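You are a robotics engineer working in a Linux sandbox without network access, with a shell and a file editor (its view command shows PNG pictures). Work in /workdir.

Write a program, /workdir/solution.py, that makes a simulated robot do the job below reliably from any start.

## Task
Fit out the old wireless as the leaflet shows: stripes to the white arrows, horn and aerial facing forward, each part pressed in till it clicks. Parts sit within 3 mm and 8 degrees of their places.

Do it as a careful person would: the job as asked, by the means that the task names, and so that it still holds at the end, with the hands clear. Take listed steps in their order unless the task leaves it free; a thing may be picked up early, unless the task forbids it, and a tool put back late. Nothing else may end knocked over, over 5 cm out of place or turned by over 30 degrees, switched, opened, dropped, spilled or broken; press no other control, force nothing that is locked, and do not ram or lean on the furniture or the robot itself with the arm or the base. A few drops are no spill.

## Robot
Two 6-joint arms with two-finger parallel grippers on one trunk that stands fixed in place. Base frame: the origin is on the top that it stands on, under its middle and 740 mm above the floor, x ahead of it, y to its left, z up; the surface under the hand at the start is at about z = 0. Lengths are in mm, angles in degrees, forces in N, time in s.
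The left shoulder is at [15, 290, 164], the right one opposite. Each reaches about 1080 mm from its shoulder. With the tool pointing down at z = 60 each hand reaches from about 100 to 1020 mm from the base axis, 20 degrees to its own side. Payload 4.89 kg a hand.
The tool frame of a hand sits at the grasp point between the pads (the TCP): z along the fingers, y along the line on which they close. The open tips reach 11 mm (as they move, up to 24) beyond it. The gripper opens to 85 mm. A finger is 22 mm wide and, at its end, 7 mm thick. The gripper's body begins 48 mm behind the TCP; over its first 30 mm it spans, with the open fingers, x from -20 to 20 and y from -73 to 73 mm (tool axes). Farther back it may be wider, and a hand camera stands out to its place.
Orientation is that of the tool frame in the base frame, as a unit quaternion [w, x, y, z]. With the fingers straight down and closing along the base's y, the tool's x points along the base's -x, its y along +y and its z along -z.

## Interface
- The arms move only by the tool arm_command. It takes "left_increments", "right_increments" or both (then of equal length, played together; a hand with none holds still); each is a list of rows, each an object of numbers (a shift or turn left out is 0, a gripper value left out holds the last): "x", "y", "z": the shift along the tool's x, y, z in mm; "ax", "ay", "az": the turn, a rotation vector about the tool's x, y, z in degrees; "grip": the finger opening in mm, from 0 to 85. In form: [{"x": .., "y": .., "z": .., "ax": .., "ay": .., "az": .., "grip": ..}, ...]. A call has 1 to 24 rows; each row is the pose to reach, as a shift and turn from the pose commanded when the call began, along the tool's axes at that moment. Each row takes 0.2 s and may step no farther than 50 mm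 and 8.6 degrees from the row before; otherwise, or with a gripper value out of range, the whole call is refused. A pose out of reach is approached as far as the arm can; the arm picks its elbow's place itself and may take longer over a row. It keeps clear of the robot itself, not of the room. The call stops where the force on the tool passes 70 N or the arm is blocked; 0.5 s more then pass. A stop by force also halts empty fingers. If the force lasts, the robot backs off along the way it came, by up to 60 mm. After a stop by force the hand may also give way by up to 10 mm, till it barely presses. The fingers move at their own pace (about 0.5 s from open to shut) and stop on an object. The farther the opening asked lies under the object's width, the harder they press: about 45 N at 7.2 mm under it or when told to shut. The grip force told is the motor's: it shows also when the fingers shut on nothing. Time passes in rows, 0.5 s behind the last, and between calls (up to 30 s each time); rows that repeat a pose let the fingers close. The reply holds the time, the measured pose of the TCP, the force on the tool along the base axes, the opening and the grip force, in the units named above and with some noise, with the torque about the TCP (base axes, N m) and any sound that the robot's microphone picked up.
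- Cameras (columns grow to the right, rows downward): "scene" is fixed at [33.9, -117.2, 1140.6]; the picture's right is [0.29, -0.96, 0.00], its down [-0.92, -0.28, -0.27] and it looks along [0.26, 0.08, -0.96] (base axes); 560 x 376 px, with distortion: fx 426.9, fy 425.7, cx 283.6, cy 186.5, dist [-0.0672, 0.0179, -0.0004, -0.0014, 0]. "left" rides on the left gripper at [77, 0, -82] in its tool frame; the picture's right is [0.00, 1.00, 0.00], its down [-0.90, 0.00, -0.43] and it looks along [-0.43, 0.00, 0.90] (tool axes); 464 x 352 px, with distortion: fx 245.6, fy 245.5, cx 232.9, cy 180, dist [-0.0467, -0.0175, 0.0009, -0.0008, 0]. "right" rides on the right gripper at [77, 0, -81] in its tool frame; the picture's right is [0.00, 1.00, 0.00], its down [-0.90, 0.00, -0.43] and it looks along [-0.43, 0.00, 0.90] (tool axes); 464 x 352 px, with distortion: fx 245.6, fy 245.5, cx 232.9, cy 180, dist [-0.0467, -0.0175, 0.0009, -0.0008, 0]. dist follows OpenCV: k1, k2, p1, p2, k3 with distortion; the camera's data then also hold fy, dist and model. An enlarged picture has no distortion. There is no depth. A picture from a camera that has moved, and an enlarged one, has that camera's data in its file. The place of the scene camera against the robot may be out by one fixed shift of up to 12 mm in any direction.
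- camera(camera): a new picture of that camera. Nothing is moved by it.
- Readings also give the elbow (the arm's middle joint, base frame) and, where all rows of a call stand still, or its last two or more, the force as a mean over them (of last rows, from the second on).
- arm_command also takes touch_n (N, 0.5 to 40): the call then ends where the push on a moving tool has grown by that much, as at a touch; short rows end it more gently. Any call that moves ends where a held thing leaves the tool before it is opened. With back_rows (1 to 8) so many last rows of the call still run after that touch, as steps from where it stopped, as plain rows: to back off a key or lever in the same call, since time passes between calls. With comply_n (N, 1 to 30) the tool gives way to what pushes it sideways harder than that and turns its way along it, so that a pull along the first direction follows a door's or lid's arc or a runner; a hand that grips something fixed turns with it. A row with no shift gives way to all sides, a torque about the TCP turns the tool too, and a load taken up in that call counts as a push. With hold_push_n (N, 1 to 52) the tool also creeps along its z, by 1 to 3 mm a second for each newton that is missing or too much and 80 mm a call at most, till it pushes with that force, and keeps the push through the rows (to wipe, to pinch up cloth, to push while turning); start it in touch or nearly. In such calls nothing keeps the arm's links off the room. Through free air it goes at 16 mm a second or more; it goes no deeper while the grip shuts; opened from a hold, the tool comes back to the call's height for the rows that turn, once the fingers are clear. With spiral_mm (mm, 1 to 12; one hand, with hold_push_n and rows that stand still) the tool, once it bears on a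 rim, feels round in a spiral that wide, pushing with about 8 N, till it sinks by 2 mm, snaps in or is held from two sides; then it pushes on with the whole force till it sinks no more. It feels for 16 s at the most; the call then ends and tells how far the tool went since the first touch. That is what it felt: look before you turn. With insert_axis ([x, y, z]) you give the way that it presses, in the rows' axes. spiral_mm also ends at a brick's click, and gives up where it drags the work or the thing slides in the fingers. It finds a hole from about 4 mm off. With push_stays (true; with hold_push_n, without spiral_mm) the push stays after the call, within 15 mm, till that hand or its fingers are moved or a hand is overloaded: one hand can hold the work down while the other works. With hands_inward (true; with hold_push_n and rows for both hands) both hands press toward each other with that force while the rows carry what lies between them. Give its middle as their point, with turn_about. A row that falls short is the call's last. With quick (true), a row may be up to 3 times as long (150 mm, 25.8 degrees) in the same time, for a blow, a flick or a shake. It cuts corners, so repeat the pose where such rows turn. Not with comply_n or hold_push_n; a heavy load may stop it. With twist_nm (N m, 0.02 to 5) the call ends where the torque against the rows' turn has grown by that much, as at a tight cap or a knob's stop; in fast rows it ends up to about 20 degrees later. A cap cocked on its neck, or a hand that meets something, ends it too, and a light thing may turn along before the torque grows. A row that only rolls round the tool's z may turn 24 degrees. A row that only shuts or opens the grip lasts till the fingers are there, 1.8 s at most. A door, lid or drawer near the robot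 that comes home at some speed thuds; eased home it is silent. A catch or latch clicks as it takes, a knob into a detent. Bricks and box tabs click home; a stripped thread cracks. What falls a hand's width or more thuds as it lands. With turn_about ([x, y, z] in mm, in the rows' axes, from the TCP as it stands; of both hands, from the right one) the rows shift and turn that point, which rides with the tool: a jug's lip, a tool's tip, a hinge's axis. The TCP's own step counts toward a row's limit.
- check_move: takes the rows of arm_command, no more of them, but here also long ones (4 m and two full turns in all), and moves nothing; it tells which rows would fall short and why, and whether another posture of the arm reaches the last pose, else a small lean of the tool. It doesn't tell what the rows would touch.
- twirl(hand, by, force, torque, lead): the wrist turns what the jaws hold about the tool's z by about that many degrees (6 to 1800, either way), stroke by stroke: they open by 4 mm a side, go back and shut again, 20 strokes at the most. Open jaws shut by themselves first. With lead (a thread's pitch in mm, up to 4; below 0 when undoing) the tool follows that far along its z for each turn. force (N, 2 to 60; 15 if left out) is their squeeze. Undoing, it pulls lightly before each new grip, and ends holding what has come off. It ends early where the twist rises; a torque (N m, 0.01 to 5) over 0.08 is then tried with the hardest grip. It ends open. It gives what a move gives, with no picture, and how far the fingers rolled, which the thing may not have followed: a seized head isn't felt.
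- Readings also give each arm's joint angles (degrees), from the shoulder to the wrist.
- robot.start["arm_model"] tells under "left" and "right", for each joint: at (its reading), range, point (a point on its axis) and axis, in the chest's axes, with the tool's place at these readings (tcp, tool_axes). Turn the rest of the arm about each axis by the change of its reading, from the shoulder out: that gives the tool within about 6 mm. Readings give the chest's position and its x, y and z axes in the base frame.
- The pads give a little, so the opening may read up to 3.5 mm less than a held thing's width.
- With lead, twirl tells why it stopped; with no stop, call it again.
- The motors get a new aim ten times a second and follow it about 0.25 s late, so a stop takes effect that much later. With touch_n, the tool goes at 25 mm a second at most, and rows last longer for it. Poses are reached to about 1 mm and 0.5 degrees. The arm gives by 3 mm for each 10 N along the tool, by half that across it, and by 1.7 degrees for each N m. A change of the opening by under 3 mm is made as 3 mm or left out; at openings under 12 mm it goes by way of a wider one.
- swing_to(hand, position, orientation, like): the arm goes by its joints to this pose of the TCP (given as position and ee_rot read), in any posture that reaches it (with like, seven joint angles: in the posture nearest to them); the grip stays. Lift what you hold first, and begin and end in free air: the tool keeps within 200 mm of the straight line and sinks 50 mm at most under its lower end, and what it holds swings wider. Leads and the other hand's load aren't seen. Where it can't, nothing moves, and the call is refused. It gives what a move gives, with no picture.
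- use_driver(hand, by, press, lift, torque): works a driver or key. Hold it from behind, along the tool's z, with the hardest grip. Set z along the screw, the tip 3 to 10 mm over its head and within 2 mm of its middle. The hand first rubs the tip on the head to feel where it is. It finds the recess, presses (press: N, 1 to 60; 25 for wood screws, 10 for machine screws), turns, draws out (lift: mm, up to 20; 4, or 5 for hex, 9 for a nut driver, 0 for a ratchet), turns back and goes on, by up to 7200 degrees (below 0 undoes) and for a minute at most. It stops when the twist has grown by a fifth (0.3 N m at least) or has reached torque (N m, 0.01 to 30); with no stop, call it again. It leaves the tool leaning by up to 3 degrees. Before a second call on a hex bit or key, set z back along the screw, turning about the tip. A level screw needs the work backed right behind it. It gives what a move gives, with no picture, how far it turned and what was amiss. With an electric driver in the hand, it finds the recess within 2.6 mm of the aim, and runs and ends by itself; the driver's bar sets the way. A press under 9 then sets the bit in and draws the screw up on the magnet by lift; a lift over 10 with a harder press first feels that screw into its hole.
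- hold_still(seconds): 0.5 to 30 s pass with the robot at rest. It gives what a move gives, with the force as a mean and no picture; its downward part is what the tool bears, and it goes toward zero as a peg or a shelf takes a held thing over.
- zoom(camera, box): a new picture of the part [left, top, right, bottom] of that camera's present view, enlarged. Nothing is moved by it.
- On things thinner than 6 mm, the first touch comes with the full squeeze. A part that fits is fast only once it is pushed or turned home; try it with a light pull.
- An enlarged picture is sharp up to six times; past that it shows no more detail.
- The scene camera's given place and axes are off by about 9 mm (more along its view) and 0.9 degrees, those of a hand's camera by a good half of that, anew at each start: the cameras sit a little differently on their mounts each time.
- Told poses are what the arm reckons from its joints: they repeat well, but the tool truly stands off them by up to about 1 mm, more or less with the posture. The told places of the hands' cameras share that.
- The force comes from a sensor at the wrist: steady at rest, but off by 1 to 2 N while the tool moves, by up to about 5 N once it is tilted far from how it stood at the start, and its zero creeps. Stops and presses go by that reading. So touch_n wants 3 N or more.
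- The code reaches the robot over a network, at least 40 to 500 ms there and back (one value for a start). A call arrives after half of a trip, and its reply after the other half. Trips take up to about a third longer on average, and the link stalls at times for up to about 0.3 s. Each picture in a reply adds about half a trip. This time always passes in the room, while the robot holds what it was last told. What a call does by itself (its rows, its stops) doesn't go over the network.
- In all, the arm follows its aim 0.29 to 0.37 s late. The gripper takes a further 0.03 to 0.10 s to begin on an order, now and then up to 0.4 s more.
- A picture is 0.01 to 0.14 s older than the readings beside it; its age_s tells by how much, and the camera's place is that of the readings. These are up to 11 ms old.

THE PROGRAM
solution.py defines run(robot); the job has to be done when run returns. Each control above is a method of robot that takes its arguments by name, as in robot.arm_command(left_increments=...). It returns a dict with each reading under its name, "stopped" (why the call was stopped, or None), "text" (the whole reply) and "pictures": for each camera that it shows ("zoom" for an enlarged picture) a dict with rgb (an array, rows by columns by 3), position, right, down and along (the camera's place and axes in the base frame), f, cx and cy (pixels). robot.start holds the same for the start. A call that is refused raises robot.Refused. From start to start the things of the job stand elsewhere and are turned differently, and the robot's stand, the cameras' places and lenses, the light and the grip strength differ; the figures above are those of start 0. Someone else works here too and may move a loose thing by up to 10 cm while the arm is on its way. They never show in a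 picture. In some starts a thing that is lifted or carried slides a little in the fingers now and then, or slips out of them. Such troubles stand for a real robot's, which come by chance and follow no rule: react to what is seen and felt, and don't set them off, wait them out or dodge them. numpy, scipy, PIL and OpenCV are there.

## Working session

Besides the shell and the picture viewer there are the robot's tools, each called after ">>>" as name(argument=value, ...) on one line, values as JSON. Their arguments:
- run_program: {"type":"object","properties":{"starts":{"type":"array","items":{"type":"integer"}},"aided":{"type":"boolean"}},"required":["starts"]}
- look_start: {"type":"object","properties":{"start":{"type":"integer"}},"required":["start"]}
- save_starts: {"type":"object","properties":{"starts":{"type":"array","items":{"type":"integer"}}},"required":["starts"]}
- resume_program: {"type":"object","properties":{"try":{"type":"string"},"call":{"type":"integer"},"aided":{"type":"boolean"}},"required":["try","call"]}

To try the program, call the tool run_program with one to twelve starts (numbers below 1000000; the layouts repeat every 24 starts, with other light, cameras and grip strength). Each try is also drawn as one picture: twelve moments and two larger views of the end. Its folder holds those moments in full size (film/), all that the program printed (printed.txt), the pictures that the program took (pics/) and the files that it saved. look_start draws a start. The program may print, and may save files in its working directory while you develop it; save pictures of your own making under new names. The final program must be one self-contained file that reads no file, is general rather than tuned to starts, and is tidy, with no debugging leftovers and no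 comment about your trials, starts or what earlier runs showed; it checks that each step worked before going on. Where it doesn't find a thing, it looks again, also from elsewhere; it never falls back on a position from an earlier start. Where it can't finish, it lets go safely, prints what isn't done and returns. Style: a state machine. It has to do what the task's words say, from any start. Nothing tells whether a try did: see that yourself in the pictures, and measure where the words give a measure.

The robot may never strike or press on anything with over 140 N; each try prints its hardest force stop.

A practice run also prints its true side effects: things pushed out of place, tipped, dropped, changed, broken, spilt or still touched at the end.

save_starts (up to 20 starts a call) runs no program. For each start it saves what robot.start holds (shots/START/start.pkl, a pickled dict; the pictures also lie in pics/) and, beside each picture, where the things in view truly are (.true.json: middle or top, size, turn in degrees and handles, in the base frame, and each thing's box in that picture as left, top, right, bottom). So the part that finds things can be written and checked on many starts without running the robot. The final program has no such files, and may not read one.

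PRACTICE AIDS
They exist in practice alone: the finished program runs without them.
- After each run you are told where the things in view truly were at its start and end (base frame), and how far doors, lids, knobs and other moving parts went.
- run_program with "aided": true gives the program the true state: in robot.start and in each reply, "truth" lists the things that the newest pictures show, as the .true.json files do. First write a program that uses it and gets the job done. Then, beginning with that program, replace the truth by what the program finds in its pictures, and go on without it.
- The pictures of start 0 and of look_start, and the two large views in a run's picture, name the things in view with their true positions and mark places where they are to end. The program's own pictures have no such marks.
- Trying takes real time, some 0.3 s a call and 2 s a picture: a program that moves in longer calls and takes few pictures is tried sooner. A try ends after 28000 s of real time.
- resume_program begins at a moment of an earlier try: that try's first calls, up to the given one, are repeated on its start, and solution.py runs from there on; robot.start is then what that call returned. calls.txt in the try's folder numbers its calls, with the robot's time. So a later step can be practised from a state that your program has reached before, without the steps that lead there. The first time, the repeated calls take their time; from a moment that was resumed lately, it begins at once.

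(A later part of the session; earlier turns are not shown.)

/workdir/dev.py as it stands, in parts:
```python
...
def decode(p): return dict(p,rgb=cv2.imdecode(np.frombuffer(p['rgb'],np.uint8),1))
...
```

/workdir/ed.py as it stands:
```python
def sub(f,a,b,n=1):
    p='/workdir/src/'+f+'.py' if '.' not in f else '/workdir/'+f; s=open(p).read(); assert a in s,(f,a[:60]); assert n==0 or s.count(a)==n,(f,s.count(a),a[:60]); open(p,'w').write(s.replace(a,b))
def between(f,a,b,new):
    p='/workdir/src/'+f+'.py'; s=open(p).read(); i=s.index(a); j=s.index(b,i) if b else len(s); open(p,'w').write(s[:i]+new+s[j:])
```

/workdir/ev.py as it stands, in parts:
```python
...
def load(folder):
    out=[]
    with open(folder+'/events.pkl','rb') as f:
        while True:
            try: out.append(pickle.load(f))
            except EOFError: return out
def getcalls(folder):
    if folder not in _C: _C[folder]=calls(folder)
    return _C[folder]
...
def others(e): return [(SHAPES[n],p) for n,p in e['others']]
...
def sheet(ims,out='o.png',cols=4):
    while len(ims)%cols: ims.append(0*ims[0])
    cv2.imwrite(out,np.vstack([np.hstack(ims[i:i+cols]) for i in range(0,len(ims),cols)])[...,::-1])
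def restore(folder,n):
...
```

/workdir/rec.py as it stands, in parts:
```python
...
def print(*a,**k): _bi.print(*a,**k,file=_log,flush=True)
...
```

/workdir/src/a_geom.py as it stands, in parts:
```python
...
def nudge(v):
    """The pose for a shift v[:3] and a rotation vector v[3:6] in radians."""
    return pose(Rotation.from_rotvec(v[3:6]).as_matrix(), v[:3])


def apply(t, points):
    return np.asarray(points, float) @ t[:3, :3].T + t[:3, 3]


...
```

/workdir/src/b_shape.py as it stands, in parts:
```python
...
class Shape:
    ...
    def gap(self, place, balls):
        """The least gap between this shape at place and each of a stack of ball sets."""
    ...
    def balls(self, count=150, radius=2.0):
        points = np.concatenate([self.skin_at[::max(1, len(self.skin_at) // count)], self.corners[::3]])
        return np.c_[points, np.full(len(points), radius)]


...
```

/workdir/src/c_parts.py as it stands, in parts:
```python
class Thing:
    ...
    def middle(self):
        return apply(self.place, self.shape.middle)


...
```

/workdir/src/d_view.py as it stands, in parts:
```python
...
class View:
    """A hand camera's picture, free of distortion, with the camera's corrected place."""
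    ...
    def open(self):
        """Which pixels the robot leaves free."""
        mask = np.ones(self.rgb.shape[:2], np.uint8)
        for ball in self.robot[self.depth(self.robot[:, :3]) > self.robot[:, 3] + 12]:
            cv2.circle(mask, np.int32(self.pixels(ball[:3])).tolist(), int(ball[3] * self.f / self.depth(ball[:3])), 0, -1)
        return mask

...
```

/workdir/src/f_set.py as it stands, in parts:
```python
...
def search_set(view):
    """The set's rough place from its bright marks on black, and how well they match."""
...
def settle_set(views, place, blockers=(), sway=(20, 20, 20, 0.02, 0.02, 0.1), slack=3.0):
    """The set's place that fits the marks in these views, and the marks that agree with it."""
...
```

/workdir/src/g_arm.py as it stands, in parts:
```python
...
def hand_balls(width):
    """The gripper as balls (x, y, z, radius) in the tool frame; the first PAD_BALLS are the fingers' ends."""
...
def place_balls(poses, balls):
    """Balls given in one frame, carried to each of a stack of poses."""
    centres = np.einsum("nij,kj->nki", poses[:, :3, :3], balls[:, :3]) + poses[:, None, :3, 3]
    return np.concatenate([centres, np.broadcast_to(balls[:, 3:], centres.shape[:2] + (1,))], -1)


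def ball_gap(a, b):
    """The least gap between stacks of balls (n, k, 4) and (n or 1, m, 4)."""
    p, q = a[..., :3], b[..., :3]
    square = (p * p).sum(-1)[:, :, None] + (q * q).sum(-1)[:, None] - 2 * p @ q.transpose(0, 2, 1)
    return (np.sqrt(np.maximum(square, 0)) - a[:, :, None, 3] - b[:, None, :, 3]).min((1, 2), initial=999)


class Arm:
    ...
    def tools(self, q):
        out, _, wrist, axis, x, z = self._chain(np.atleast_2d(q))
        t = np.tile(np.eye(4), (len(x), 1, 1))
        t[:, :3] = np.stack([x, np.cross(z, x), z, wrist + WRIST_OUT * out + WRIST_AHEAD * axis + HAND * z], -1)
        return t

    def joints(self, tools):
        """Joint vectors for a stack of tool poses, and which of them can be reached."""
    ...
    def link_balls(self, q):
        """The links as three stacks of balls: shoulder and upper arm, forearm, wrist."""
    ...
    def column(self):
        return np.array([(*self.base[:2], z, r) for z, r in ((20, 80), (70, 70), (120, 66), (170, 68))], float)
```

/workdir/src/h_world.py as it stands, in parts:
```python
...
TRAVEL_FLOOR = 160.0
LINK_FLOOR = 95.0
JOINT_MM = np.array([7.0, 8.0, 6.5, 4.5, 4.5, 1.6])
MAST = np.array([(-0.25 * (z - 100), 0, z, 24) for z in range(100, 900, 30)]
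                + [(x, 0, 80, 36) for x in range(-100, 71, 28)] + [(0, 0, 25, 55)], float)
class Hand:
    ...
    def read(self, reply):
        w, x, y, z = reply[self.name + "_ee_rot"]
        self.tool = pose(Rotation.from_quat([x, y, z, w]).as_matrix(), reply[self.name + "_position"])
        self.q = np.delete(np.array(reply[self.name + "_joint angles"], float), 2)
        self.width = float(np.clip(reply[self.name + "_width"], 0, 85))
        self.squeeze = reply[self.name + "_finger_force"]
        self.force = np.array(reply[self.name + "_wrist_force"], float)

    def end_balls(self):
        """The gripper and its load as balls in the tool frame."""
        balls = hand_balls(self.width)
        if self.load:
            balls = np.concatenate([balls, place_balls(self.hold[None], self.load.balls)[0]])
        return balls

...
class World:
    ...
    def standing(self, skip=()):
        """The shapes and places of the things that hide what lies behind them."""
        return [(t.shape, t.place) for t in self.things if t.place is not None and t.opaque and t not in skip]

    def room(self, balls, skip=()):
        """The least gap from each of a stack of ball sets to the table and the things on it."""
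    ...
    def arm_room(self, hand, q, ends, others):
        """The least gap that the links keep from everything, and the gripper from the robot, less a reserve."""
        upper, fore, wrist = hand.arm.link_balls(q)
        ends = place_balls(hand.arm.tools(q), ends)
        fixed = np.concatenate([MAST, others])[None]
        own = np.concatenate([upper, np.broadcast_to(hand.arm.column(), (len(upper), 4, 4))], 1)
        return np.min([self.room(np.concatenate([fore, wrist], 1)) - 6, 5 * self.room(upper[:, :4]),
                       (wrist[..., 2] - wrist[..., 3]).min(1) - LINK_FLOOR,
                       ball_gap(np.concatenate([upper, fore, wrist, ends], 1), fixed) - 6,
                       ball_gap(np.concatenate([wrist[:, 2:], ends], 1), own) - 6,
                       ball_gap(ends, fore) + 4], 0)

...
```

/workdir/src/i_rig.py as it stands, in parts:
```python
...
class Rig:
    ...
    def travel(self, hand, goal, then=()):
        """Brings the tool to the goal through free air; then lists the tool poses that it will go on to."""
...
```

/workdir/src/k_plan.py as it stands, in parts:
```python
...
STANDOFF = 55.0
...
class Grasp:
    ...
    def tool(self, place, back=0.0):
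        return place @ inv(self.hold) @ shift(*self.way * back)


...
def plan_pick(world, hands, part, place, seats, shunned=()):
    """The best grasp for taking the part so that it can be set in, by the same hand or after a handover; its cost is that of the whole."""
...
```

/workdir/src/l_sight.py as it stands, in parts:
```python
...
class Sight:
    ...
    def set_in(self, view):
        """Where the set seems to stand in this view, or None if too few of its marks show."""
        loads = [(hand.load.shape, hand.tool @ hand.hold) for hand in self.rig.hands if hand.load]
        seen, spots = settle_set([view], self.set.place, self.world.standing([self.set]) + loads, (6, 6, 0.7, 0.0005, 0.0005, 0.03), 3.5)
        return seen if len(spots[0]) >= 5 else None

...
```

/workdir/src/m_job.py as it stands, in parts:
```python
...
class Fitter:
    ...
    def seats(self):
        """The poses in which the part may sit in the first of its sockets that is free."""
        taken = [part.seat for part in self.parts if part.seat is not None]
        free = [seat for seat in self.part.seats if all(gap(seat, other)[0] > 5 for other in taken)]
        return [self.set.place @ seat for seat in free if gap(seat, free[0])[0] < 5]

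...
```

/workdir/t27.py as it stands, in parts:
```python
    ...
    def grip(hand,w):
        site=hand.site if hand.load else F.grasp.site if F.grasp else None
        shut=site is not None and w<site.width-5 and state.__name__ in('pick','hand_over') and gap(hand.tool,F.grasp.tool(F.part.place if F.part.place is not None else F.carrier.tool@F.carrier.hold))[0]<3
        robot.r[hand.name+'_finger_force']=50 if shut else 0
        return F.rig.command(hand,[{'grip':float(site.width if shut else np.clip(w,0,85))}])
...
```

```bash
cd /workdir && export OMP_NUM_THREADS=1 && cat > t36.py <<'EOF'
from ev import *
def trace(f,k,n0,part):
    F=restore(f,n0); C=getcalls(f); n,kw,r=C[k]; j=k-1
    while 'left_position' not in C[j][2]: j-=1
    F.rig.read(C[j][2]); P=[p for p in F.parts if p.name==part][0]
    for h in F.rig.hands:
        rows=kw.get(h.name+'_increments')
        if rows:
            T=np.array([h.tool@nudge(np.array([r_.get(a,0) for a in('x','y','z','ax','ay','az')])*[1,1,1,*[np.pi/180]*3]) for r_ in rows]); q,ok=h.arm.joints(T)
            print(f,k,h.name,'from',h.q.round(),'to',q[-1].round(),'read',r[h.name+'_joint angles'])
            up,fo,wr=h.arm.link_balls(q)
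            for i in range(4): print('  ball',i,P.shape.gap(P.place,up[:,i:i+1]).round()[::2])
            print('  rest',P.shape.gap(P.place,up[:,4:]).round()[::2]); print('  j1',q[::2,0].round(),'top of horn',apply(P.place,P.shape.corners)[:,2].max())
S=pickle.load(open('runs/014_start4/states.pkl','rb')); n0=max(k for k in S if k<=154)
for k in (155,156): 
    if getcalls('runs/014_start4')[k][0]=='arm_command': trace('runs/014_start4',k,n0,'horn')
S=pickle.load(open('runs/014_start3/states.pkl','rb')); n0=max(k for k in S if k<=328)
trace('runs/014_start3',329,n0,'horn')
EOF
python t36.py; python cl.py 014_start4 152 159 | cut -c1-150;  python cl.py 014_start3 326 331 | cut -c1-150
```

```text
runs/014_start4 155 left from [  0.   8. 124. 108. 124. 127.] to [-56. -22. 131.  95.  95. -62.] read [-56.6, -21.9, 0.0, 131.0, 94.7, 95.2, -62.1]
  ball 0 [56. 55. 53. 52. 51. 50. 49. 48. 48. 47. 46. 46.]
  ball 1 [55. 51. 48. 45. 42. 39. 37. 36. 35. 34. 33. 32.]
  ball 2 [55. 49. 43. 38. 33. 44. 39. 34. 32. 28. 24. 21.]
  ball 3 [56. 47. 38. 31. 44. 39. 33. 28. 26. 24. 21. 18.]
  rest [107. 103. 100.  97.  94.  92.  89.  87.  86.  84.  81.  77.]
  j1 [ -2.  -7. -11. -16. -20. -25. -29. -34. -36. -40. -46. -53.] top of horn 83.27249811925752
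runs/014_start4 156 left from [-57. -22. 131.  95.  95. -62.] to [ -94.  -35.  150.   96.   81. -155.] read [-93.3, -34.9, 0.0, 149.4, 96.5, 81.5, -154.7]
  ball 0 [45. 45. 45. 45. 45. 45. 45.]
  ball 1 [31. 31. 31. 31. 32. 32. 32.]
  ball 2 [19. 19. 20. 23. 26. 31. 32.]
  ball 3 [17. 19. 20. 21. 24. 29. 30.]
  rest [75. 72. 70. 69. 68. 68. 68.]
  j1 [-60. -67. -73. -80. -87. -93. -94.] top of horn 83.27249811925752
runs/014_start3 329 left from [ -26.  -14.  133.  100.   86. -167.] to [ -54.  -17.  137.  106.   76. -136.] read [-54.4, -16.9, 0.0, 136.8, 105.6, 75.8, -136.2]
  ball 0 [46. 45. 45. 45. 44. 44. 44.]
  ball 1 [36. 34. 33. 33. 33. 32. 32.]
  ball 2 [38. 28. 25. 24. 23. 21. 21.]
  ball 3 [38. 25. 20. 19. 17. 15. 15.]
  rest [91. 86. 85. 84. 83. 82. 81.]
  j1 [-31. -40. -45. -46. -49. -53. -54.] top of horn 84.12897665221557
152 zoom left 
153 l 16  {} t408 [424.6, 418.7, 103.1] yaw-149.8 lean40.1 F [-0.9, 2.7, 3.3] w 85.3 0.0  
154 zoom left 
155 l 24  {} t415 [290.8, 565.7, 171.7] yaw85.0 lean15.3 F [0.3, -0.5, 0.0] w 85.3 0.0  
156 l 13  {} t418 [221.6, 564.0, 91.0] yaw29.9 lean19.9 F [0.1, -1.0, -2.0] w 85.3 0.0  
157 zoom left 
158 l 17  {} t423 [262.4, 516.5, 131.9] yaw109.9 lean0.3 F [0.1, -0.6, -0.6] w 85.3 0.1  
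159 zoom left 
326 zoom left 
327 l 24  {} t761 [357.9, 396.9, 123.4] yaw-50.1 lean19.6 F [0.4, -0.1, -0.3] w 40.2 0.0  
328 zoom left 
329 l 14  {} t765 [365.7, 515.0, 124.0] yaw10.1 lean20.0 F [1.1, 0.0, -0.6] w 40.2 0.0  
330 zoom left 
331 r 1 {'grip': 47.6} {} t769 [358.0, -30.6, 247.8] yaw-129.8 lean40.3 F [-1.9, -0.5, -1.0] w 48.0 0.1  
```

```bash
cd /workdir && export OMP_NUM_THREADS=1 && cat > t37.py <<'EOF'
from ev import *
for f in ['runs/014_start%d'%s for s in (0,1,2,3,4,5)]:
    S=pickle.load(open(f+'/states.pkl','rb')); n0=min(k for k in S if S[k]['state']=='choose'); F=restore(f,n0); P=F.parts[10]; C=getcalls(f); h=F.rig.hands[0]; h.read(C[0][2]); out=[]
    c0=None
    for k,(n,kw,r) in enumerate(C):
        rows=kw.get('left_increments')
        T_=[t for t in r.get('truth',[]) if 'horn' in t['name']]; moved_=False
        if T_:
            c0=c0 if c0 is not None else np.array(T_[0]['centre']); moved_=np.linalg.norm(c0-T_[0]['centre'])>2
        if rows and len(rows)>1:
            T=np.array([h.tool]+[h.tool@nudge(np.array([r_.get(a,0) for a in('x','y','z','ax','ay','az')])*[1,1,1,*[np.pi/180]*3]) for r_ in rows]); q,ok=h.arm.joints(T)
            up=h.arm.link_balls(q)[0]; g=P.shape.gap(P.place,up[:,:4]); i=g.argmin(); out.append((round(g[i]),k,round(q[i,0]),round(q[i,1])))
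        if moved_: print(f,'moved by',k,out[-2:]); out=out[:-2]; break
        if 'left_position' in r and n not in('zoom','camera'): h.read(r)
    print(f,P.middle.round(),'top',apply(P.place,P.shape.corners)[:,2].max().round(),sorted(out)[:7])
EOF
python t37.py
```

```text
runs/014_start0 [344. 308.  33.] top 85.0 [(47, 196, -56, 4), (47, 199, -56, 4), (48, 200, -55, 4), (49, 202, -53, 6), (49, 204, -53, -1), (67, 186, -38, -19), (71, 95, -35, 4)]
runs/014_start1 moved by 561 [(75, 552, 27, -2), (83, 554, 35, -30)]
runs/014_start1 [180. 235.  49.] top 82.0 [(26, 186, -29, -6), (26, 191, -29, -6), (30, 95, -20, -29), (31, 185, -18, -6), (31, 206, -20, -30), (32, 110, -20, -30), (33, 464, -14, -38)]
runs/014_start2 [275. 370.  50.] top 85.0 [(29, 477, -70, -32), (29, 479, -70, -32), (30, 187, -54, 12), (31, 183, -53, 7), (31, 474, -65, -45), (32, 189, -53, 13), (32, 191, -53, 6)]
runs/014_start3 moved by 329 [(30, 327, -27, -23), (15, 329, -54, -17)]
runs/014_start3 [199. 330.  51.] top 84.0 [(32, 234, -21, 8), (32, 236, -21, 8), (33, 325, -24, -18), (41, 130, -16, -14), (41, 294, -16, -1), (41, 296, -16, -1), (41, 301, -16, -7)]
runs/014_start4 moved by 155 [(40, 153, -10, -24), (17, 155, -56, -22)]
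runs/014_start4 [189. 342.  50.] top 83.0 [(30, 85, -16, 0), (30, 88, -16, 7), (30, 90, -16, 7), (30, 96, -16, -2), (30, 98, -16, 0), (30, 105, -16, 10), (30, 107, -16, 17)]
runs/014_start5 moved by 572 [(83, 562, 27, -2), (83, 565, 27, -2)]
runs/014_start5 [183. 234.  45.] top 81.0 [(25, 265, -38, -9), (26, 133, -38, -26), (26, 135, -38, -34), (26, 138, -37, -17), (26, 142, -35, -19), (26, 189, -39, -13), (26, 198, -38, -34)]
```

```bash
cd /workdir && export OMP_NUM_THREADS=1 && python - <<'EOF'
from ed import *
sub('h_world','5 * self.room(upper[:, :4]),','5 * self.room(upper[:, :4] + (0, 0, 0, SHOULDER_BULGE)),')
sub('h_world','LINK_FLOOR = 95.0\n','LINK_FLOOR = 95.0\nSHOULDER_BULGE = 23.0\n')
EOF
cat > t38.py <<'EOF'
from ev import *
def parts_of(F,hand,q):
    W=F.world; upper,fore,wrist=hand.arm.link_balls(q); ends=place_balls(hand.arm.tools(q),hand.end_balls()); others=hand.other.balls(); own=np.concatenate([upper,np.broadcast_to(hand.arm.column(),(len(upper),4,4))],1)
    A=np.concatenate([upper,fore,wrist,ends],1)
    return dict(ends=W.room(ends),links=W.room(np.concatenate([fore,wrist],1))-6,floor=(wrist[...,2]-wrist[...,3]).min(1)-LINK_FLOOR,mast=ball_gap(A,MAST[None])-6,other=ball_gap(A,others[None])-6,col=ball_gap(A,hand.other.arm.column()[None])-6,own=ball_gap(np.concatenate([wrist[:,2:],ends],1),own)-6,fore=ball_gap(ends,fore)+4)
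def dbg(f,n0,n1,idx):
    F=restore(f,n0); C=getcalls(f); k=n1
    while 'left_position' not in C[k][2] or C[k][0] in('zoom','camera'): k-=1
    F.rig.robot.r=dict(C[k][2]); F.rig.read(C[k][2]); [h.read(C[k][2]) for h in F.rig.robot.h.values()]
    F.part=P=F.parts[idx]; P.place=[e for e in load(f) if e['n']==n1][0]['after']
    g=plan_pick(F.world,F.rig.hands,P,P.place,F.seats()); h=g.hand; print(h.name,g.cost); F.rig.grip(h,g.opening)
    goal=g.tool(P.place,STANDOFF); q=h.arm.joints(goal)[0]; print('goal q',q.round(),'now',h.q.round(),'other',h.other.q.round()); print({k:v.round() for k,v in parts_of(F,h,q).items()})
    try: F.rig.travel(h,goal,[g.tool(P.place)]); print('ok')
    except Setback as e: print(e)
    print('other',h.other.q.round(),{k:v.round() for k,v in parts_of(F,h,q).items()})
if __name__=='__main__':
    dbg('runs/014_start1',507,512,10); dbg('runs/014_start4',500,506,7)
EOF
python t38.py; python cl.py 014_start5 346 352 | cut -c1-150
```

```text
right 4.114543060755983
goal q [[ 73.  39.  71.  84. 112. 143.]] now [ -21.  -13.  118.   67.   78. -165.] other [ 42.  -1. 112.  73. 102. 166.]
{'ends': array([30.]), 'links': array([24.]), 'floor': array([135.]), 'mast': array([62.]), 'other': array([-41.]), 'col': array([51.]), 'own': array([256.]), 'fore': array([106.])}
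there is no free way
other [ 35. -30.  90.  60.  90. 120.] {'ends': array([30.]), 'links': array([24.]), 'floor': array([135.]), 'mast': array([62.]), 'other': array([46.]), 'col': array([51.]), 'own': array([256.]), 'fore': array([106.])}
left 4.283129777631385
goal q [[ 72.  41.  72. 114.  94.  72.]] now [ -15.  -30.  128.   61.   74. -160.] other [ 20. -23. 144. 111. 107. 122.]
{'ends': array([30.]), 'links': array([24.]), 'floor': array([152.]), 'mast': array([59.]), 'other': array([-89.]), 'col': array([2.]), 'own': array([258.]), 'fore': array([133.])}
there is no free way
other [ 35. -30.  90.  60.  90. 120.] {'ends': array([30.]), 'links': array([24.]), 'floor': array([152.]), 'mast': array([59.]), 'other': array([-7.]), 'col': array([2.]), 'own': array([258.]), 'fore': array([133.])}
346 l 1 {'grip': 34.0} {} t792 [291.0, -273.7, 39.3] yaw-85.0 lean8.3 F [0.3, 0.1, 1.1] w 45.6 57.0  
347 l 11  {'touch_n': 40} t796 [290.6, -273.4, 94.4] yaw-85.0 lean8.3 F [0.0, -0.3, 0.1] w 45.6 57.4  
348 zoom left 
349 r 1 {'grip': 26.2} {} t798 [168.5, -180.4, 486.9] yaw30.4 lean0.3 F [0.1, -0.4, -0.1] w 26.4 0.0  
350 r 3  {} t802 [169.2, -179.8, 486.6] yaw30.4 lean0.3 F [-0.4, -0.5, 0.3] w 26.4 0.1  
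351 hold_still t808 
352 l 7  {'touch_n': 40} t811 [290.7, -273.3, 128.9] yaw-85.0 lean8.3 F [0.0, 0.3, 0.0] w 45.6 57.2  
```

```bash
cd /workdir && export OMP_NUM_THREADS=1 && cat > t39.py <<'EOF'
from ev import *
ims=[]
for f,n0,a,b in (('runs/014_start1',562,565,575),('runs/014_start5',598,602,613),('runs/014_start3',773,778,789)):
    F=restore(f,n0); C=getcalls(f); print(F.rig.hands[0].arm.range.tolist()) if not ims else 0
    for k in range(a,b+1):
        n,kw,r=C[k]
        if n in('zoom','camera'):
            h=[h for h in F.rig.hands if h.name==kw['camera']][0]; robot=np.concatenate([g.balls(ends=hand_balls(g.width)) for g in F.rig.hands]+[MAST])
            v=View(decode(list(r['pictures'].values())[0]),h,robot); rough,score=search_set(v); s=F.sight.set_in(v)
            print(f,k,round(score,2),np.round(gap(rough,F.set.place)),len(settle_set([v],rough,slack=4.0)[1][0]),len(settle_set([v],F.set.place,F.world.standing([F.set]),slack=4.0)[1][0]),s is not None); ims.append(v.rgb)
        elif 'left_position' in r: F.rig.read(r)
sheet([cv2.resize(i,(348,264)) for i in ims[::2]],'o.png',4)
EOF
python t39.py
```

```text
[[-166.0, 166.0], [-91.0, 108.0], [6.0, 160.0], [-62.0, 269.0], [24.0, 156.0], [-171.0, 171.0]]
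runs/014_start1 566 0.32 [4. 0.] 3 3 False
runs/014_start1 569 0.34 [153. 135.] 0 0 False
runs/014_start1 571 0.36 [87.  1.] 0 0 False
runs/014_start1 573 0.39 [5. 0.] 5 6 True
runs/014_start1 575 0.37 [117.   0.] 0 0 False
runs/014_start5 603 0.34 [104.   1.] 0 6 True
runs/014_start5 605 0.47 [92.  1.] 0 0 False
runs/014_start5 608 0.44 [ 89. 178.] 0 3 False
runs/014_start5 611 0.32 [314. 115.] 0 6 True
runs/014_start5 613 0.43 [3. 0.] 5 5 False
runs/014_start3 779 0.42 [90.  1.] 0 0 False
runs/014_start3 781 0.37 [84. 17.] 0 0 False
runs/014_start3 784 0.42 [101. 179.] 0 8 True
runs/014_start3 786 0.44 [ 91. 179.] 0 7 True
runs/014_start3 788 0.32 [187.  51.] 0 6 True
```

View /workdir/o.png

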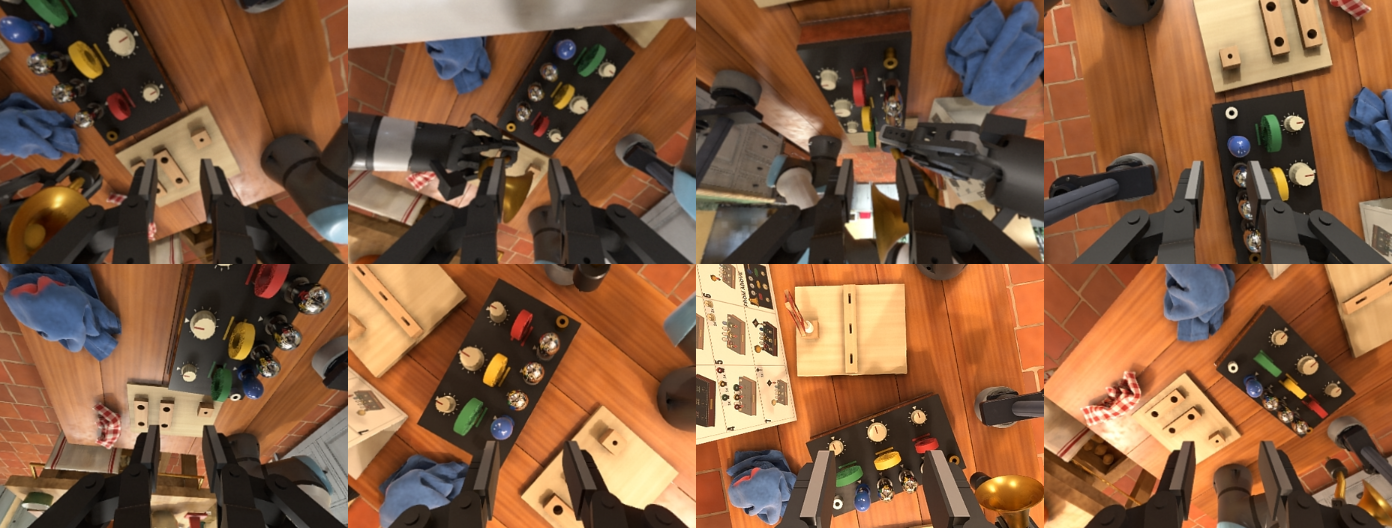

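```bash
cd /workdir; ls; wc -l src/*.py
```

```text
b1.py
body.py
build.py
cal0.pkl
cal1.pkl
cl.py
col.npy
dev.py
ed.py
ev.py
horn0.pkl
labels.pkl
lib0.py
mont.py
mv.py
o.png
offline.py
pics
prof
rec.py
rec_old.py
runs
shots
solution.py
src
src_bak1
start0
t1.py
t10.py
t11.py
t12.py
t13.py
t14.py
t15.py
t16.py
t17.py
t18.py
t19.py
t2.py
t20.py
t21.py
t22.py
t23.py
t24.py
t25.py
t26.py
t27.py
t28.py
t29.py
t3.py
t30.py
t31.py
t32.py
t33.py
t34.py
t35.py
t36.py
t37.py
t38.py
t39.py
t4.py
t5.py
t6.py
t7.py
t8.py
t9.py
v
x1.py
    91 src/a_geom.py
   167 src/b_shape.py
    86 src/c_models.py
    78 src/c_parts.py
   125 src/d_view.py
   231 src/e_find.py
    68 src/e_fit.py
   114 src/f_set.py
   111 src/g_arm.py
   124 src/h_world.py
   181 src/i_rig.py
    58 src/j_calib.py
   256 src/k_plan.py
   166 src/l_sight.py
   394 src/m_job.py
  2250 total
```

```bash
cd /workdir; cat src/m_job.py
```

```text
# ---------------------------------------------------------------- the job

SETBACKS = 9
STEPS_A_PART = 160
AWKWARD = 7.5
ENTERED = 9.3
PRESS_N = 52.0


class Fitter:
    """The state machine: each state is a method that does one step, checks it and gives the next state."""

    def __init__(self, robot):
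        self.parts, self.boards, self.cloths = list_parts(), list_boards(), Cloths()
        self.set = Thing("set", set_shape())
        self.leaflet = Thing("leaflet", leaflet_shape(620), np.eye(4))
        self.unseen = Thing("unseen", unseen_shape(212), np.eye(4), opaque=False)
        self.world = World([self.set, self.leaflet, self.unseen, *self.boards, *self.parts, self.cloths])
        self.rig = Rig(robot, self.world)
        self.sight = Sight(self.rig, self.set)
        self.part = self.grasp = self.meeting = self.stirred = None
        self.setbacks, self.steps, self.shunned = 0, 0, []

    def run(self):
        state = self.find_set
        while state:
            state = self.step(state)

    def step(self, state):
        """Runs one state; after a setback, gives the state that deals with it."""
        self.steps += 1
        try:
            following = state()
        except (Setback, self.rig.robot.Refused) as trouble:
            print(f"{self.part.name if self.part else 'The wireless'}: {trouble}")
            (self.part or self).setbacks += 1
            following = {self.give_up: self.finish, self.finish: self.report}.get(state, self.recover if self.part else state)
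        worn_out = (self.part or self).setbacks > SETBACKS or self.steps > STEPS_A_PART
        return self.give_up if worn_out and following not in (self.release, self.finish, self.report, None) else following

    @property
    def carrier(self):
        return next((hand for hand in self.rig.hands if hand.load), None)

    def seats(self):
        """The poses in which the part may sit in the first of its sockets that is free."""
        taken = [part.seat for part in self.parts if part.seat is not None]
        free = [seat for seat in self.part.seats if all(gap(seat, other)[0] > 5 for other in taken)]
        return [self.set.place @ seat for seat in free if gap(seat, free[0])[0] < 5]

    def seat(self):
        return min(self.seats(), key=lambda seat: gap(seat, self.grasp.seat)[1])

    def map_cloths(self, views):
        self.cloths.update(views, self.parts, [self.set, self.leaflet, *self.boards])

    # -- finding

    def find_set(self):
        self.set.place = calibrate(self.rig, locate_set(self.rig))
        return self.survey

    def survey(self):
        """Finds the boards, then the tall parts, and then the others."""
        views = self.sight.sweep(CELLS)
        search_boards(views, self.boards, self.world)
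        if any(board.place is None for board in self.boards):
            raise Setback("a board is not to be seen")
        self.leaflet.shape, self.leaflet.place = leaflet_shape(245), shift(y=self.boards[1].place[1, 3])
        self.map_cloths(views)
        for kinds, top in ((("horn", "aerial"), 212), (("coil", "valve", "knob"), 112)):
            self.unseen.shape = unseen_shape(top)
            for count in (6, 16):
                missing = [part for kind in kinds for part in self.parts if part.kind == kind and part.place is None]
                if missing and count > 6:
                    views += self.sight.sweep(CELLS, 1, 320)
                for part in sorted(missing, key=lambda part: part.name == "radio valve"):
                    self.sight.find(part, views, count=count)
        self.map_cloths(views)
        self.unseen.place = None
        return self.choose

    def choose(self):
        """Takes up a part of the leaflet's first open step."""
        open_parts = [part for part in self.parts if part.seat is None]
        if not open_parts:
            self.part = None
            return self.finish
        step = [part for part in open_parts if part.step == open_parts[0].step]
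        self.part = min(step, key=lambda part: part.setbacks + (part.place is None))
        if self.stirred is not None:
            return self.review
        return self.seek if self.part.place is None else self.examine

    def review(self):
        """Looks again at what lies round a spot where things may have been stirred."""
        point, self.stirred = self.stirred, None
        views = self.sight.sweep_round(point)
        for part in self.parts:
            if part.seat is None and part.place is not None and np.linalg.norm((part.middle - point)[:2]) < 130:
                place, quality = match(part, part.place, views, self.world.standing([part]), (6, 3.5, 2.5))
                if quality > SURE:
                    part.place = place
                else:
                    self.sight.find(part, views, part.middle[:2] - 120, part.middle[:2] + 120)
        self.map_cloths(views)
        return self.choose

    def seek(self):
        """Looks for the part where it was last, and then all over the table."""
        part, sight = self.part, self.sight
        if not any(sight.find_near(part, point) for point in part.traces[::-1][:2]):
            views = sight.sweep(CELLS + FAR_CELLS)
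            search_boards(views, self.boards, self.world)
            if not sight.find(part, views, top=130.0, count=16):
                part.setbacks += 2
                raise Setback("it is not to be seen")
        return self.examine

    def examine(self):
        """Measures the part from close by and plans how to take it."""
        part = self.part
        place, quality = self.sight.study(part, part.place)
        if quality < PROBABLE:
            part.lose()
            return self.seek
        if part.kind == "valve":
            place = self.sight.seek_stripe(part, place, self.sight.close_views, self.rig.hands)
        part.place = place
        if part.setbacks > 3:
            self.cloths.place = None
        self.grasp = plan_pick(self.world, self.rig.hands, part, place, self.seats(), self.shunned)
        return self.pick if self.grasp and (self.grasp.cost < AWKWARD or part.setbacks > 1) else self.push

    # -- taking

    def push(self):
        """Pushes a part that is hemmed in out into the open."""
        plan = plan_push(self.world, self.rig.hands, self.part, self.cloths)
        if not plan:
            if self.grasp:
                return self.pick
            raise Setback("the fingers have no room round it")
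        hand, begin, end = plan
        self.rig.grip(hand, 0)
        self.rig.travel(hand, shift(z=STANDOFF) @ begin, [begin, end])
        self.last_look(hand)
        self.stirred = self.part.middle
        stop = self.rig.glide(hand, begin, 5, touch_n=6) or self.rig.glide(hand, end, 4, touch_n=8)
        if not stop or gap(hand.tool, begin)[0] > 10:
            self.part.place = shift(*(hand.tool[:3, 3] - begin[:3, 3]) * (0.8, 0.8, 0)) @ self.part.place
        self.rig.glide(hand, blend(hand.tool, begin, 0.1), 4, touch_n=10)
        self.rig.glide(hand, shift(z=STANDOFF) @ hand.tool, 8, touch_n=15)
        raise Setback("it had to be pushed clear first")

    def last_look(self, hand):
        """Makes sure, with the camera of the hand that is about to touch it, that the part still lies there."""
        part, others = self.part, self.world.standing([self.part])
        views = [self.sight.own_view(hand, part, part.place), *self.sight.close_views]
        place, _ = match(part, part.place, views, others, (4, 2.5, 1.5), wobbles=[0.1] + [0.9 if v.hand is hand else 1.6 for v in views[1:]])
        if match(part, place, views[:1], others, (2,))[1] < LIKELY or np.linalg.norm(apply(place, part.shape.middle) - part.middle) > 5:
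            raise Setback("it is no longer where it was")
        part.place = place

    def close_on(self, grasp, place):
        """Brings the open hand round the part at this place and shuts it; gives how the part then sits in it."""
        hand, site = grasp.hand, grasp.site
        goal = grasp.tool(place)
        self.rig.glide(hand, grasp.tool(place, 42), 6, touch_n=8)
        self.rig.glide(hand, goal, 5, touch_n=7)
        if gap(hand.tool, goal)[0] < 2.8:
            self.rig.grip(hand, site.width - 14)
            if self.rig.holds(hand, site):
                hold = inv(hand.tool) @ place
                return shift(y=-apply(hold, site.at)[1]) @ hold
            self.rig.grip(hand, grasp.opening)
        self.shunned.append(goal)
        self.rig.glide(hand, hand.tool @ shift(*grasp.way * STANDOFF), 6, touch_n=20)
        raise Setback("the fingers did not get hold of it")

    def pick(self):
        part, grasp, hand = self.part, self.grasp, self.grasp.hand
        goal = grasp.tool(part.place)
        self.rig.grip(hand, grasp.opening)
        self.rig.travel(hand, grasp.tool(part.place, STANDOFF), [goal, shift(z=STANDOFF) @ goal])
        self.last_look(hand)
        self.stirred = part.middle
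        hand.hold = self.close_on(grasp, part.place)
        hand.load, hand.site = part, grasp.site
        part.lose()
        stop = self.rig.glide(hand, shift(z=STANDOFF) @ hand.tool, 6, touch_n=40)
        self.rig.check_load(hand)
        if stop:
            raise Setback("it does not come free")
        self.stirred = None
        return self.inspect

    def inspect(self):
        """Sees whether the part sits in the hand as it should."""
        hand, part = self.carrier, self.part
        quality = self.sight.track(hand, [self.sight.own_view(hand, part, hand.tool @ hand.hold)])
        return self.decide if quality > PROBABLE and part.front_known else self.scrutinise

    def scrutinise(self):
        """Holds the part out, and measures it with both cameras."""
        hand, part, sight = self.carrier, self.part, self.sight
        self.hold_out(hand)
        views = [sight.own_view(hand, part, hand.tool @ hand.hold)]
        views.append(sight.side_view(hand, views))
        if sight.track(hand, views) < PROBABLE:
            views.append(sight.side_view(hand, views))
            if sight.track(hand, views) < LIKELY:
                return self.lay_down
        if not part.front_known:
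            hand.hold = inv(hand.tool) @ sight.seek_stripe(part, hand.tool @ hand.hold, views, [hand.other])
        return self.decide

    def hold_out(self, hand):
        """Holds the load over the middle of the table, with its front where the other camera can see it."""
        tools = MEETINGS[(MEETINGS[:, 2, 3] < 310) & (MEETINGS[:, 2, 2] < -0.3)]
        q, ok = hand.arm.joints(tools)
        costs = np.abs(q - hand.q) @ JOINT_MM / 600 + (tools @ hand.hold)[:, :3, 1] @ unit(Z - hand.other.arm.side * Y) + 9 * ~ok
        best = np.argsort(costs)[:60]
        for k in best[self.world.clearance(hand, q[best], hand.other.arm.column()) > TRAVEL_GAP][:1]:
            self.rig.travel(hand, tools[k])

    def decide(self):
        """Settles which hand sets the part in."""
        hand = self.carrier
        self.grasp, self.meeting = plan_carry(self.world, self.part, Grasp(hand, hand.site, hand.hold), self.seats())
        if not self.grasp:
            return self.lay_down
        return self.carry if self.grasp.hand is hand else self.hand_over

    def hand_over(self):
        part, giver, grasp, taker = self.part, self.carrier, self.grasp, self.grasp.hand
        planned = giver.hold
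        self.rig.grip(taker, grasp.opening)
        self.rig.travel(giver, self.meeting @ inv(planned), [self.meeting @ inv(planned) @ shift(z=-STANDOFF)])
        self.rig.travel(taker, grasp.tool(giver.tool @ planned, STANDOFF + 15))
        views = [self.sight.own_view(hand, part, giver.tool @ planned) for hand in (giver, taker)]
        if self.sight.track(giver, views) < LIKELY:
            raise Setback("it cannot be made out in the hand")
        place = match(part, giver.tool @ giver.hold, views, (), (4, 2.5, 1.5), sway=(3, 3, 3, 0.3, 0.3, 0.01), wobbles=(2.0, 0.15))[0]
        far, wide = gap(giver.hold @ inv(grasp.hold), planned @ inv(grasp.hold))
        if far > 12 or wide > 12 or (far > 1.5 and not crossings(part, Grasp(giver, giver.site, giver.hold), [grasp])):
            return self.decide
        hold = self.close_on(grasp, place)
        taker.load, taker.site, taker.hold, giver.load = part, grasp.site, hold, None
        self.rig.grip(giver, giver.site.width + 9)
        self.rig.glide(giver, giver.tool @ shift(z=-STANDOFF - 15), 7, touch_n=15)
        self.rig.check_load(taker)
        return self.inspect

    # -- setting in

    def hover(self, hand, height=HOVER):
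        return shift(z=self.part.plunge + height) @ self.seat() @ inv(hand.hold)

    def carry(self):
        """Brings the part over its socket, by way of a look at the set from higher up."""
        hand = self.carrier
        q, ok = hand.arm.joints(self.hover(hand, 100))
        if gap(hand.tool, self.hover(hand))[0] > 60:
            if ok[0] and self.world.clearance(hand, q, hand.other.arm.column())[0] > 5:
                self.rig.travel(hand, self.hover(hand, 100), [self.hover(hand)])
            if not self.sight.follow_set(hand):
                self.sight.relocate_set()
            if not np.less(gap(self.seat(), self.grasp.seat), (8, 5)).all():
                return self.decide
        self.rig.travel(hand, self.hover(hand), [self.seat() @ inv(hand.hold)])
        return self.align

    def align(self):
        """Measures the part against the set's marks as it hangs over its socket."""
        hand, part, sight = self.carrier, self.part, self.sight
        own_marks = sight.follow_set(hand)
        views = [sight.own_view(hand, part, hand.tool @ hand.hold)]
        for front in (0.7, 4.0):
            views.append(sight.side_view(hand, views, front))
            quality = sight.track(hand, views)
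            striped = part.kind != "valve" or sight.stripe > CLEAR_STRIPE
            if quality > PROBABLE and striped:
                break
        self.rig.check_load(hand)
        part.front_known = striped
        if quality < LIKELY or not striped:
            raise Setback("it cannot be made out in the hand")
        if not own_marks and not any(view.corrected for view in views):
            sight.relocate_set()
        return self.press if np.less(gap(hand.tool, self.hover(hand)), (6, 6)).all() else self.decide

    def height(self, hand):
        """How far the load is above its seat."""
        return (hand.tool @ hand.hold)[2, 3] - self.seat()[2, 3]

    def bear_down(self, hand, newtons, rows, **options):
        """Presses the load down along its socket."""
        self.rig.command(hand, rows, hold_push_n=newtons, insert_axis=(-hand.tool[2, :3]).tolist(), **options)

    def press(self):
        """Lowers the part into its socket and presses till it clicks."""
        hand, part = self.carrier, self.part
        home = self.seat() @ inv(hand.hold)
        self.rig.make_way(hand, hand.arm.joints(np.array([home, home @ shift(*self.grasp.way * STANDOFF)]))[0])
        self.rig.glide(hand, shift(z=part.plunge + 5) @ home, 4, touch_n=8)
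        self.rig.clicks = 0
        self.rig.glide(hand, shift(z=-1) @ home, 3, touch_n=5)
        if self.height(hand) > part.plunge + 6:
            raise Setback("something is in its way")
        if self.height(hand) > ENTERED:
            self.bear_down(hand, 25.0, [{}] * 3, spiral_mm=4.0)
        if not self.rig.clicks and self.height(hand) < ENTERED:
            self.bear_down(hand, PRESS_N, [{}] * 8)
        if not self.rig.clicks:
            raise Setback("it did not click home")
        return self.release

    def release(self):
        hand, part = self.carrier, self.part
        part.place = self.seat()
        part.seat, hand.load = inv(self.set.place) @ part.place, None
        self.rig.grip(hand, hand.site.width + RELEASE)
        self.rig.glide(hand, hand.tool @ shift(*self.grasp.way * STANDOFF), 6, touch_n=20)
        return self.check

    def check(self):
        """Makes sure that the part has stayed in its socket."""
        part, hand = self.part, self.grasp.hand

        def seated(place):
            return np.linalg.norm(apply(place, part.shape.middle) - part.middle) < 4 and gap(place, part.place)[1] < 8

        views = [self.sight.own_view(hand, part, part.place)]
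        place, quality = match(part, part.place, views, self.world.standing([part]), (3, 1.5), sway=(2, 2, 2, 2, 2, 0.01 if part.kind == "valve" else 10))
        if quality < PROBABLE or not seated(place):
            place, quality = self.sight.study(part, part.place)
            if quality < LIKELY or (quality > SURE and not seated(place)):
                part.seat, part.place = None, place
                raise Setback("it does not sit right in its socket")
        self.steps = 0
        return self.choose

    # -- setbacks and the end

    def recover(self):
        """Draws the hands clear, and goes on with the part that is held or else afresh."""
        self.rig.wait()
        hand = self.carrier
        if hand and not (hand.squeeze > 8 and hand.width > 3):
            self.part.traces.append(apply(hand.tool @ hand.hold, self.part.shape.middle))
            hand.load = hand = None
        for each in self.rig.hands:
            if self.world.clearance(each, each.q, each.other.arm.column())[0] < 8:
                self.rig.glide(each, shift(z=35) @ each.tool, 6, touch_n=40)
        if hand:
            return self.scrutinise if self.rig.holds(hand, hand.site) else self.lay_down
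        return self.choose

    def put_down(self, hand):
        """Lays the hand's load on a bare spot of the table."""
        part, goal = hand.load, plan_rest(self.world, hand)
        if goal is None:
            raise Setback("there is no room to lay it down")
        hand.site = Site(hand.site.at, hand.site.axis, hand.width + 1)
        self.rig.travel(hand, shift(z=STANDOFF) @ goal, [goal])
        self.rig.glide(hand, goal, 4, touch_n=4)
        part.place, hand.load = hand.tool @ hand.hold, None
        self.rig.grip(hand, hand.width + 12)
        self.rig.glide(hand, shift(z=STANDOFF) @ hand.tool, 6, touch_n=20)

    def lay_down(self):
        self.put_down(self.carrier)
        raise Setback("it had to be laid down to be taken anew")

    def give_up(self):
        if self.carrier:
            self.put_down(self.carrier)
        return self.finish

    def finish(self):
        for hand in self.rig.hands:
            self.rig.send_to_rest(hand, hand.other.balls()[None])
        return self.report

    def report(self):
        missing = [part.name for part in self.parts if part.seat is None]
        print("Not fitted: " + ", ".join(missing) if missing else "The wireless is fitted out.")


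def run(robot):
    Fitter(robot).run()
```

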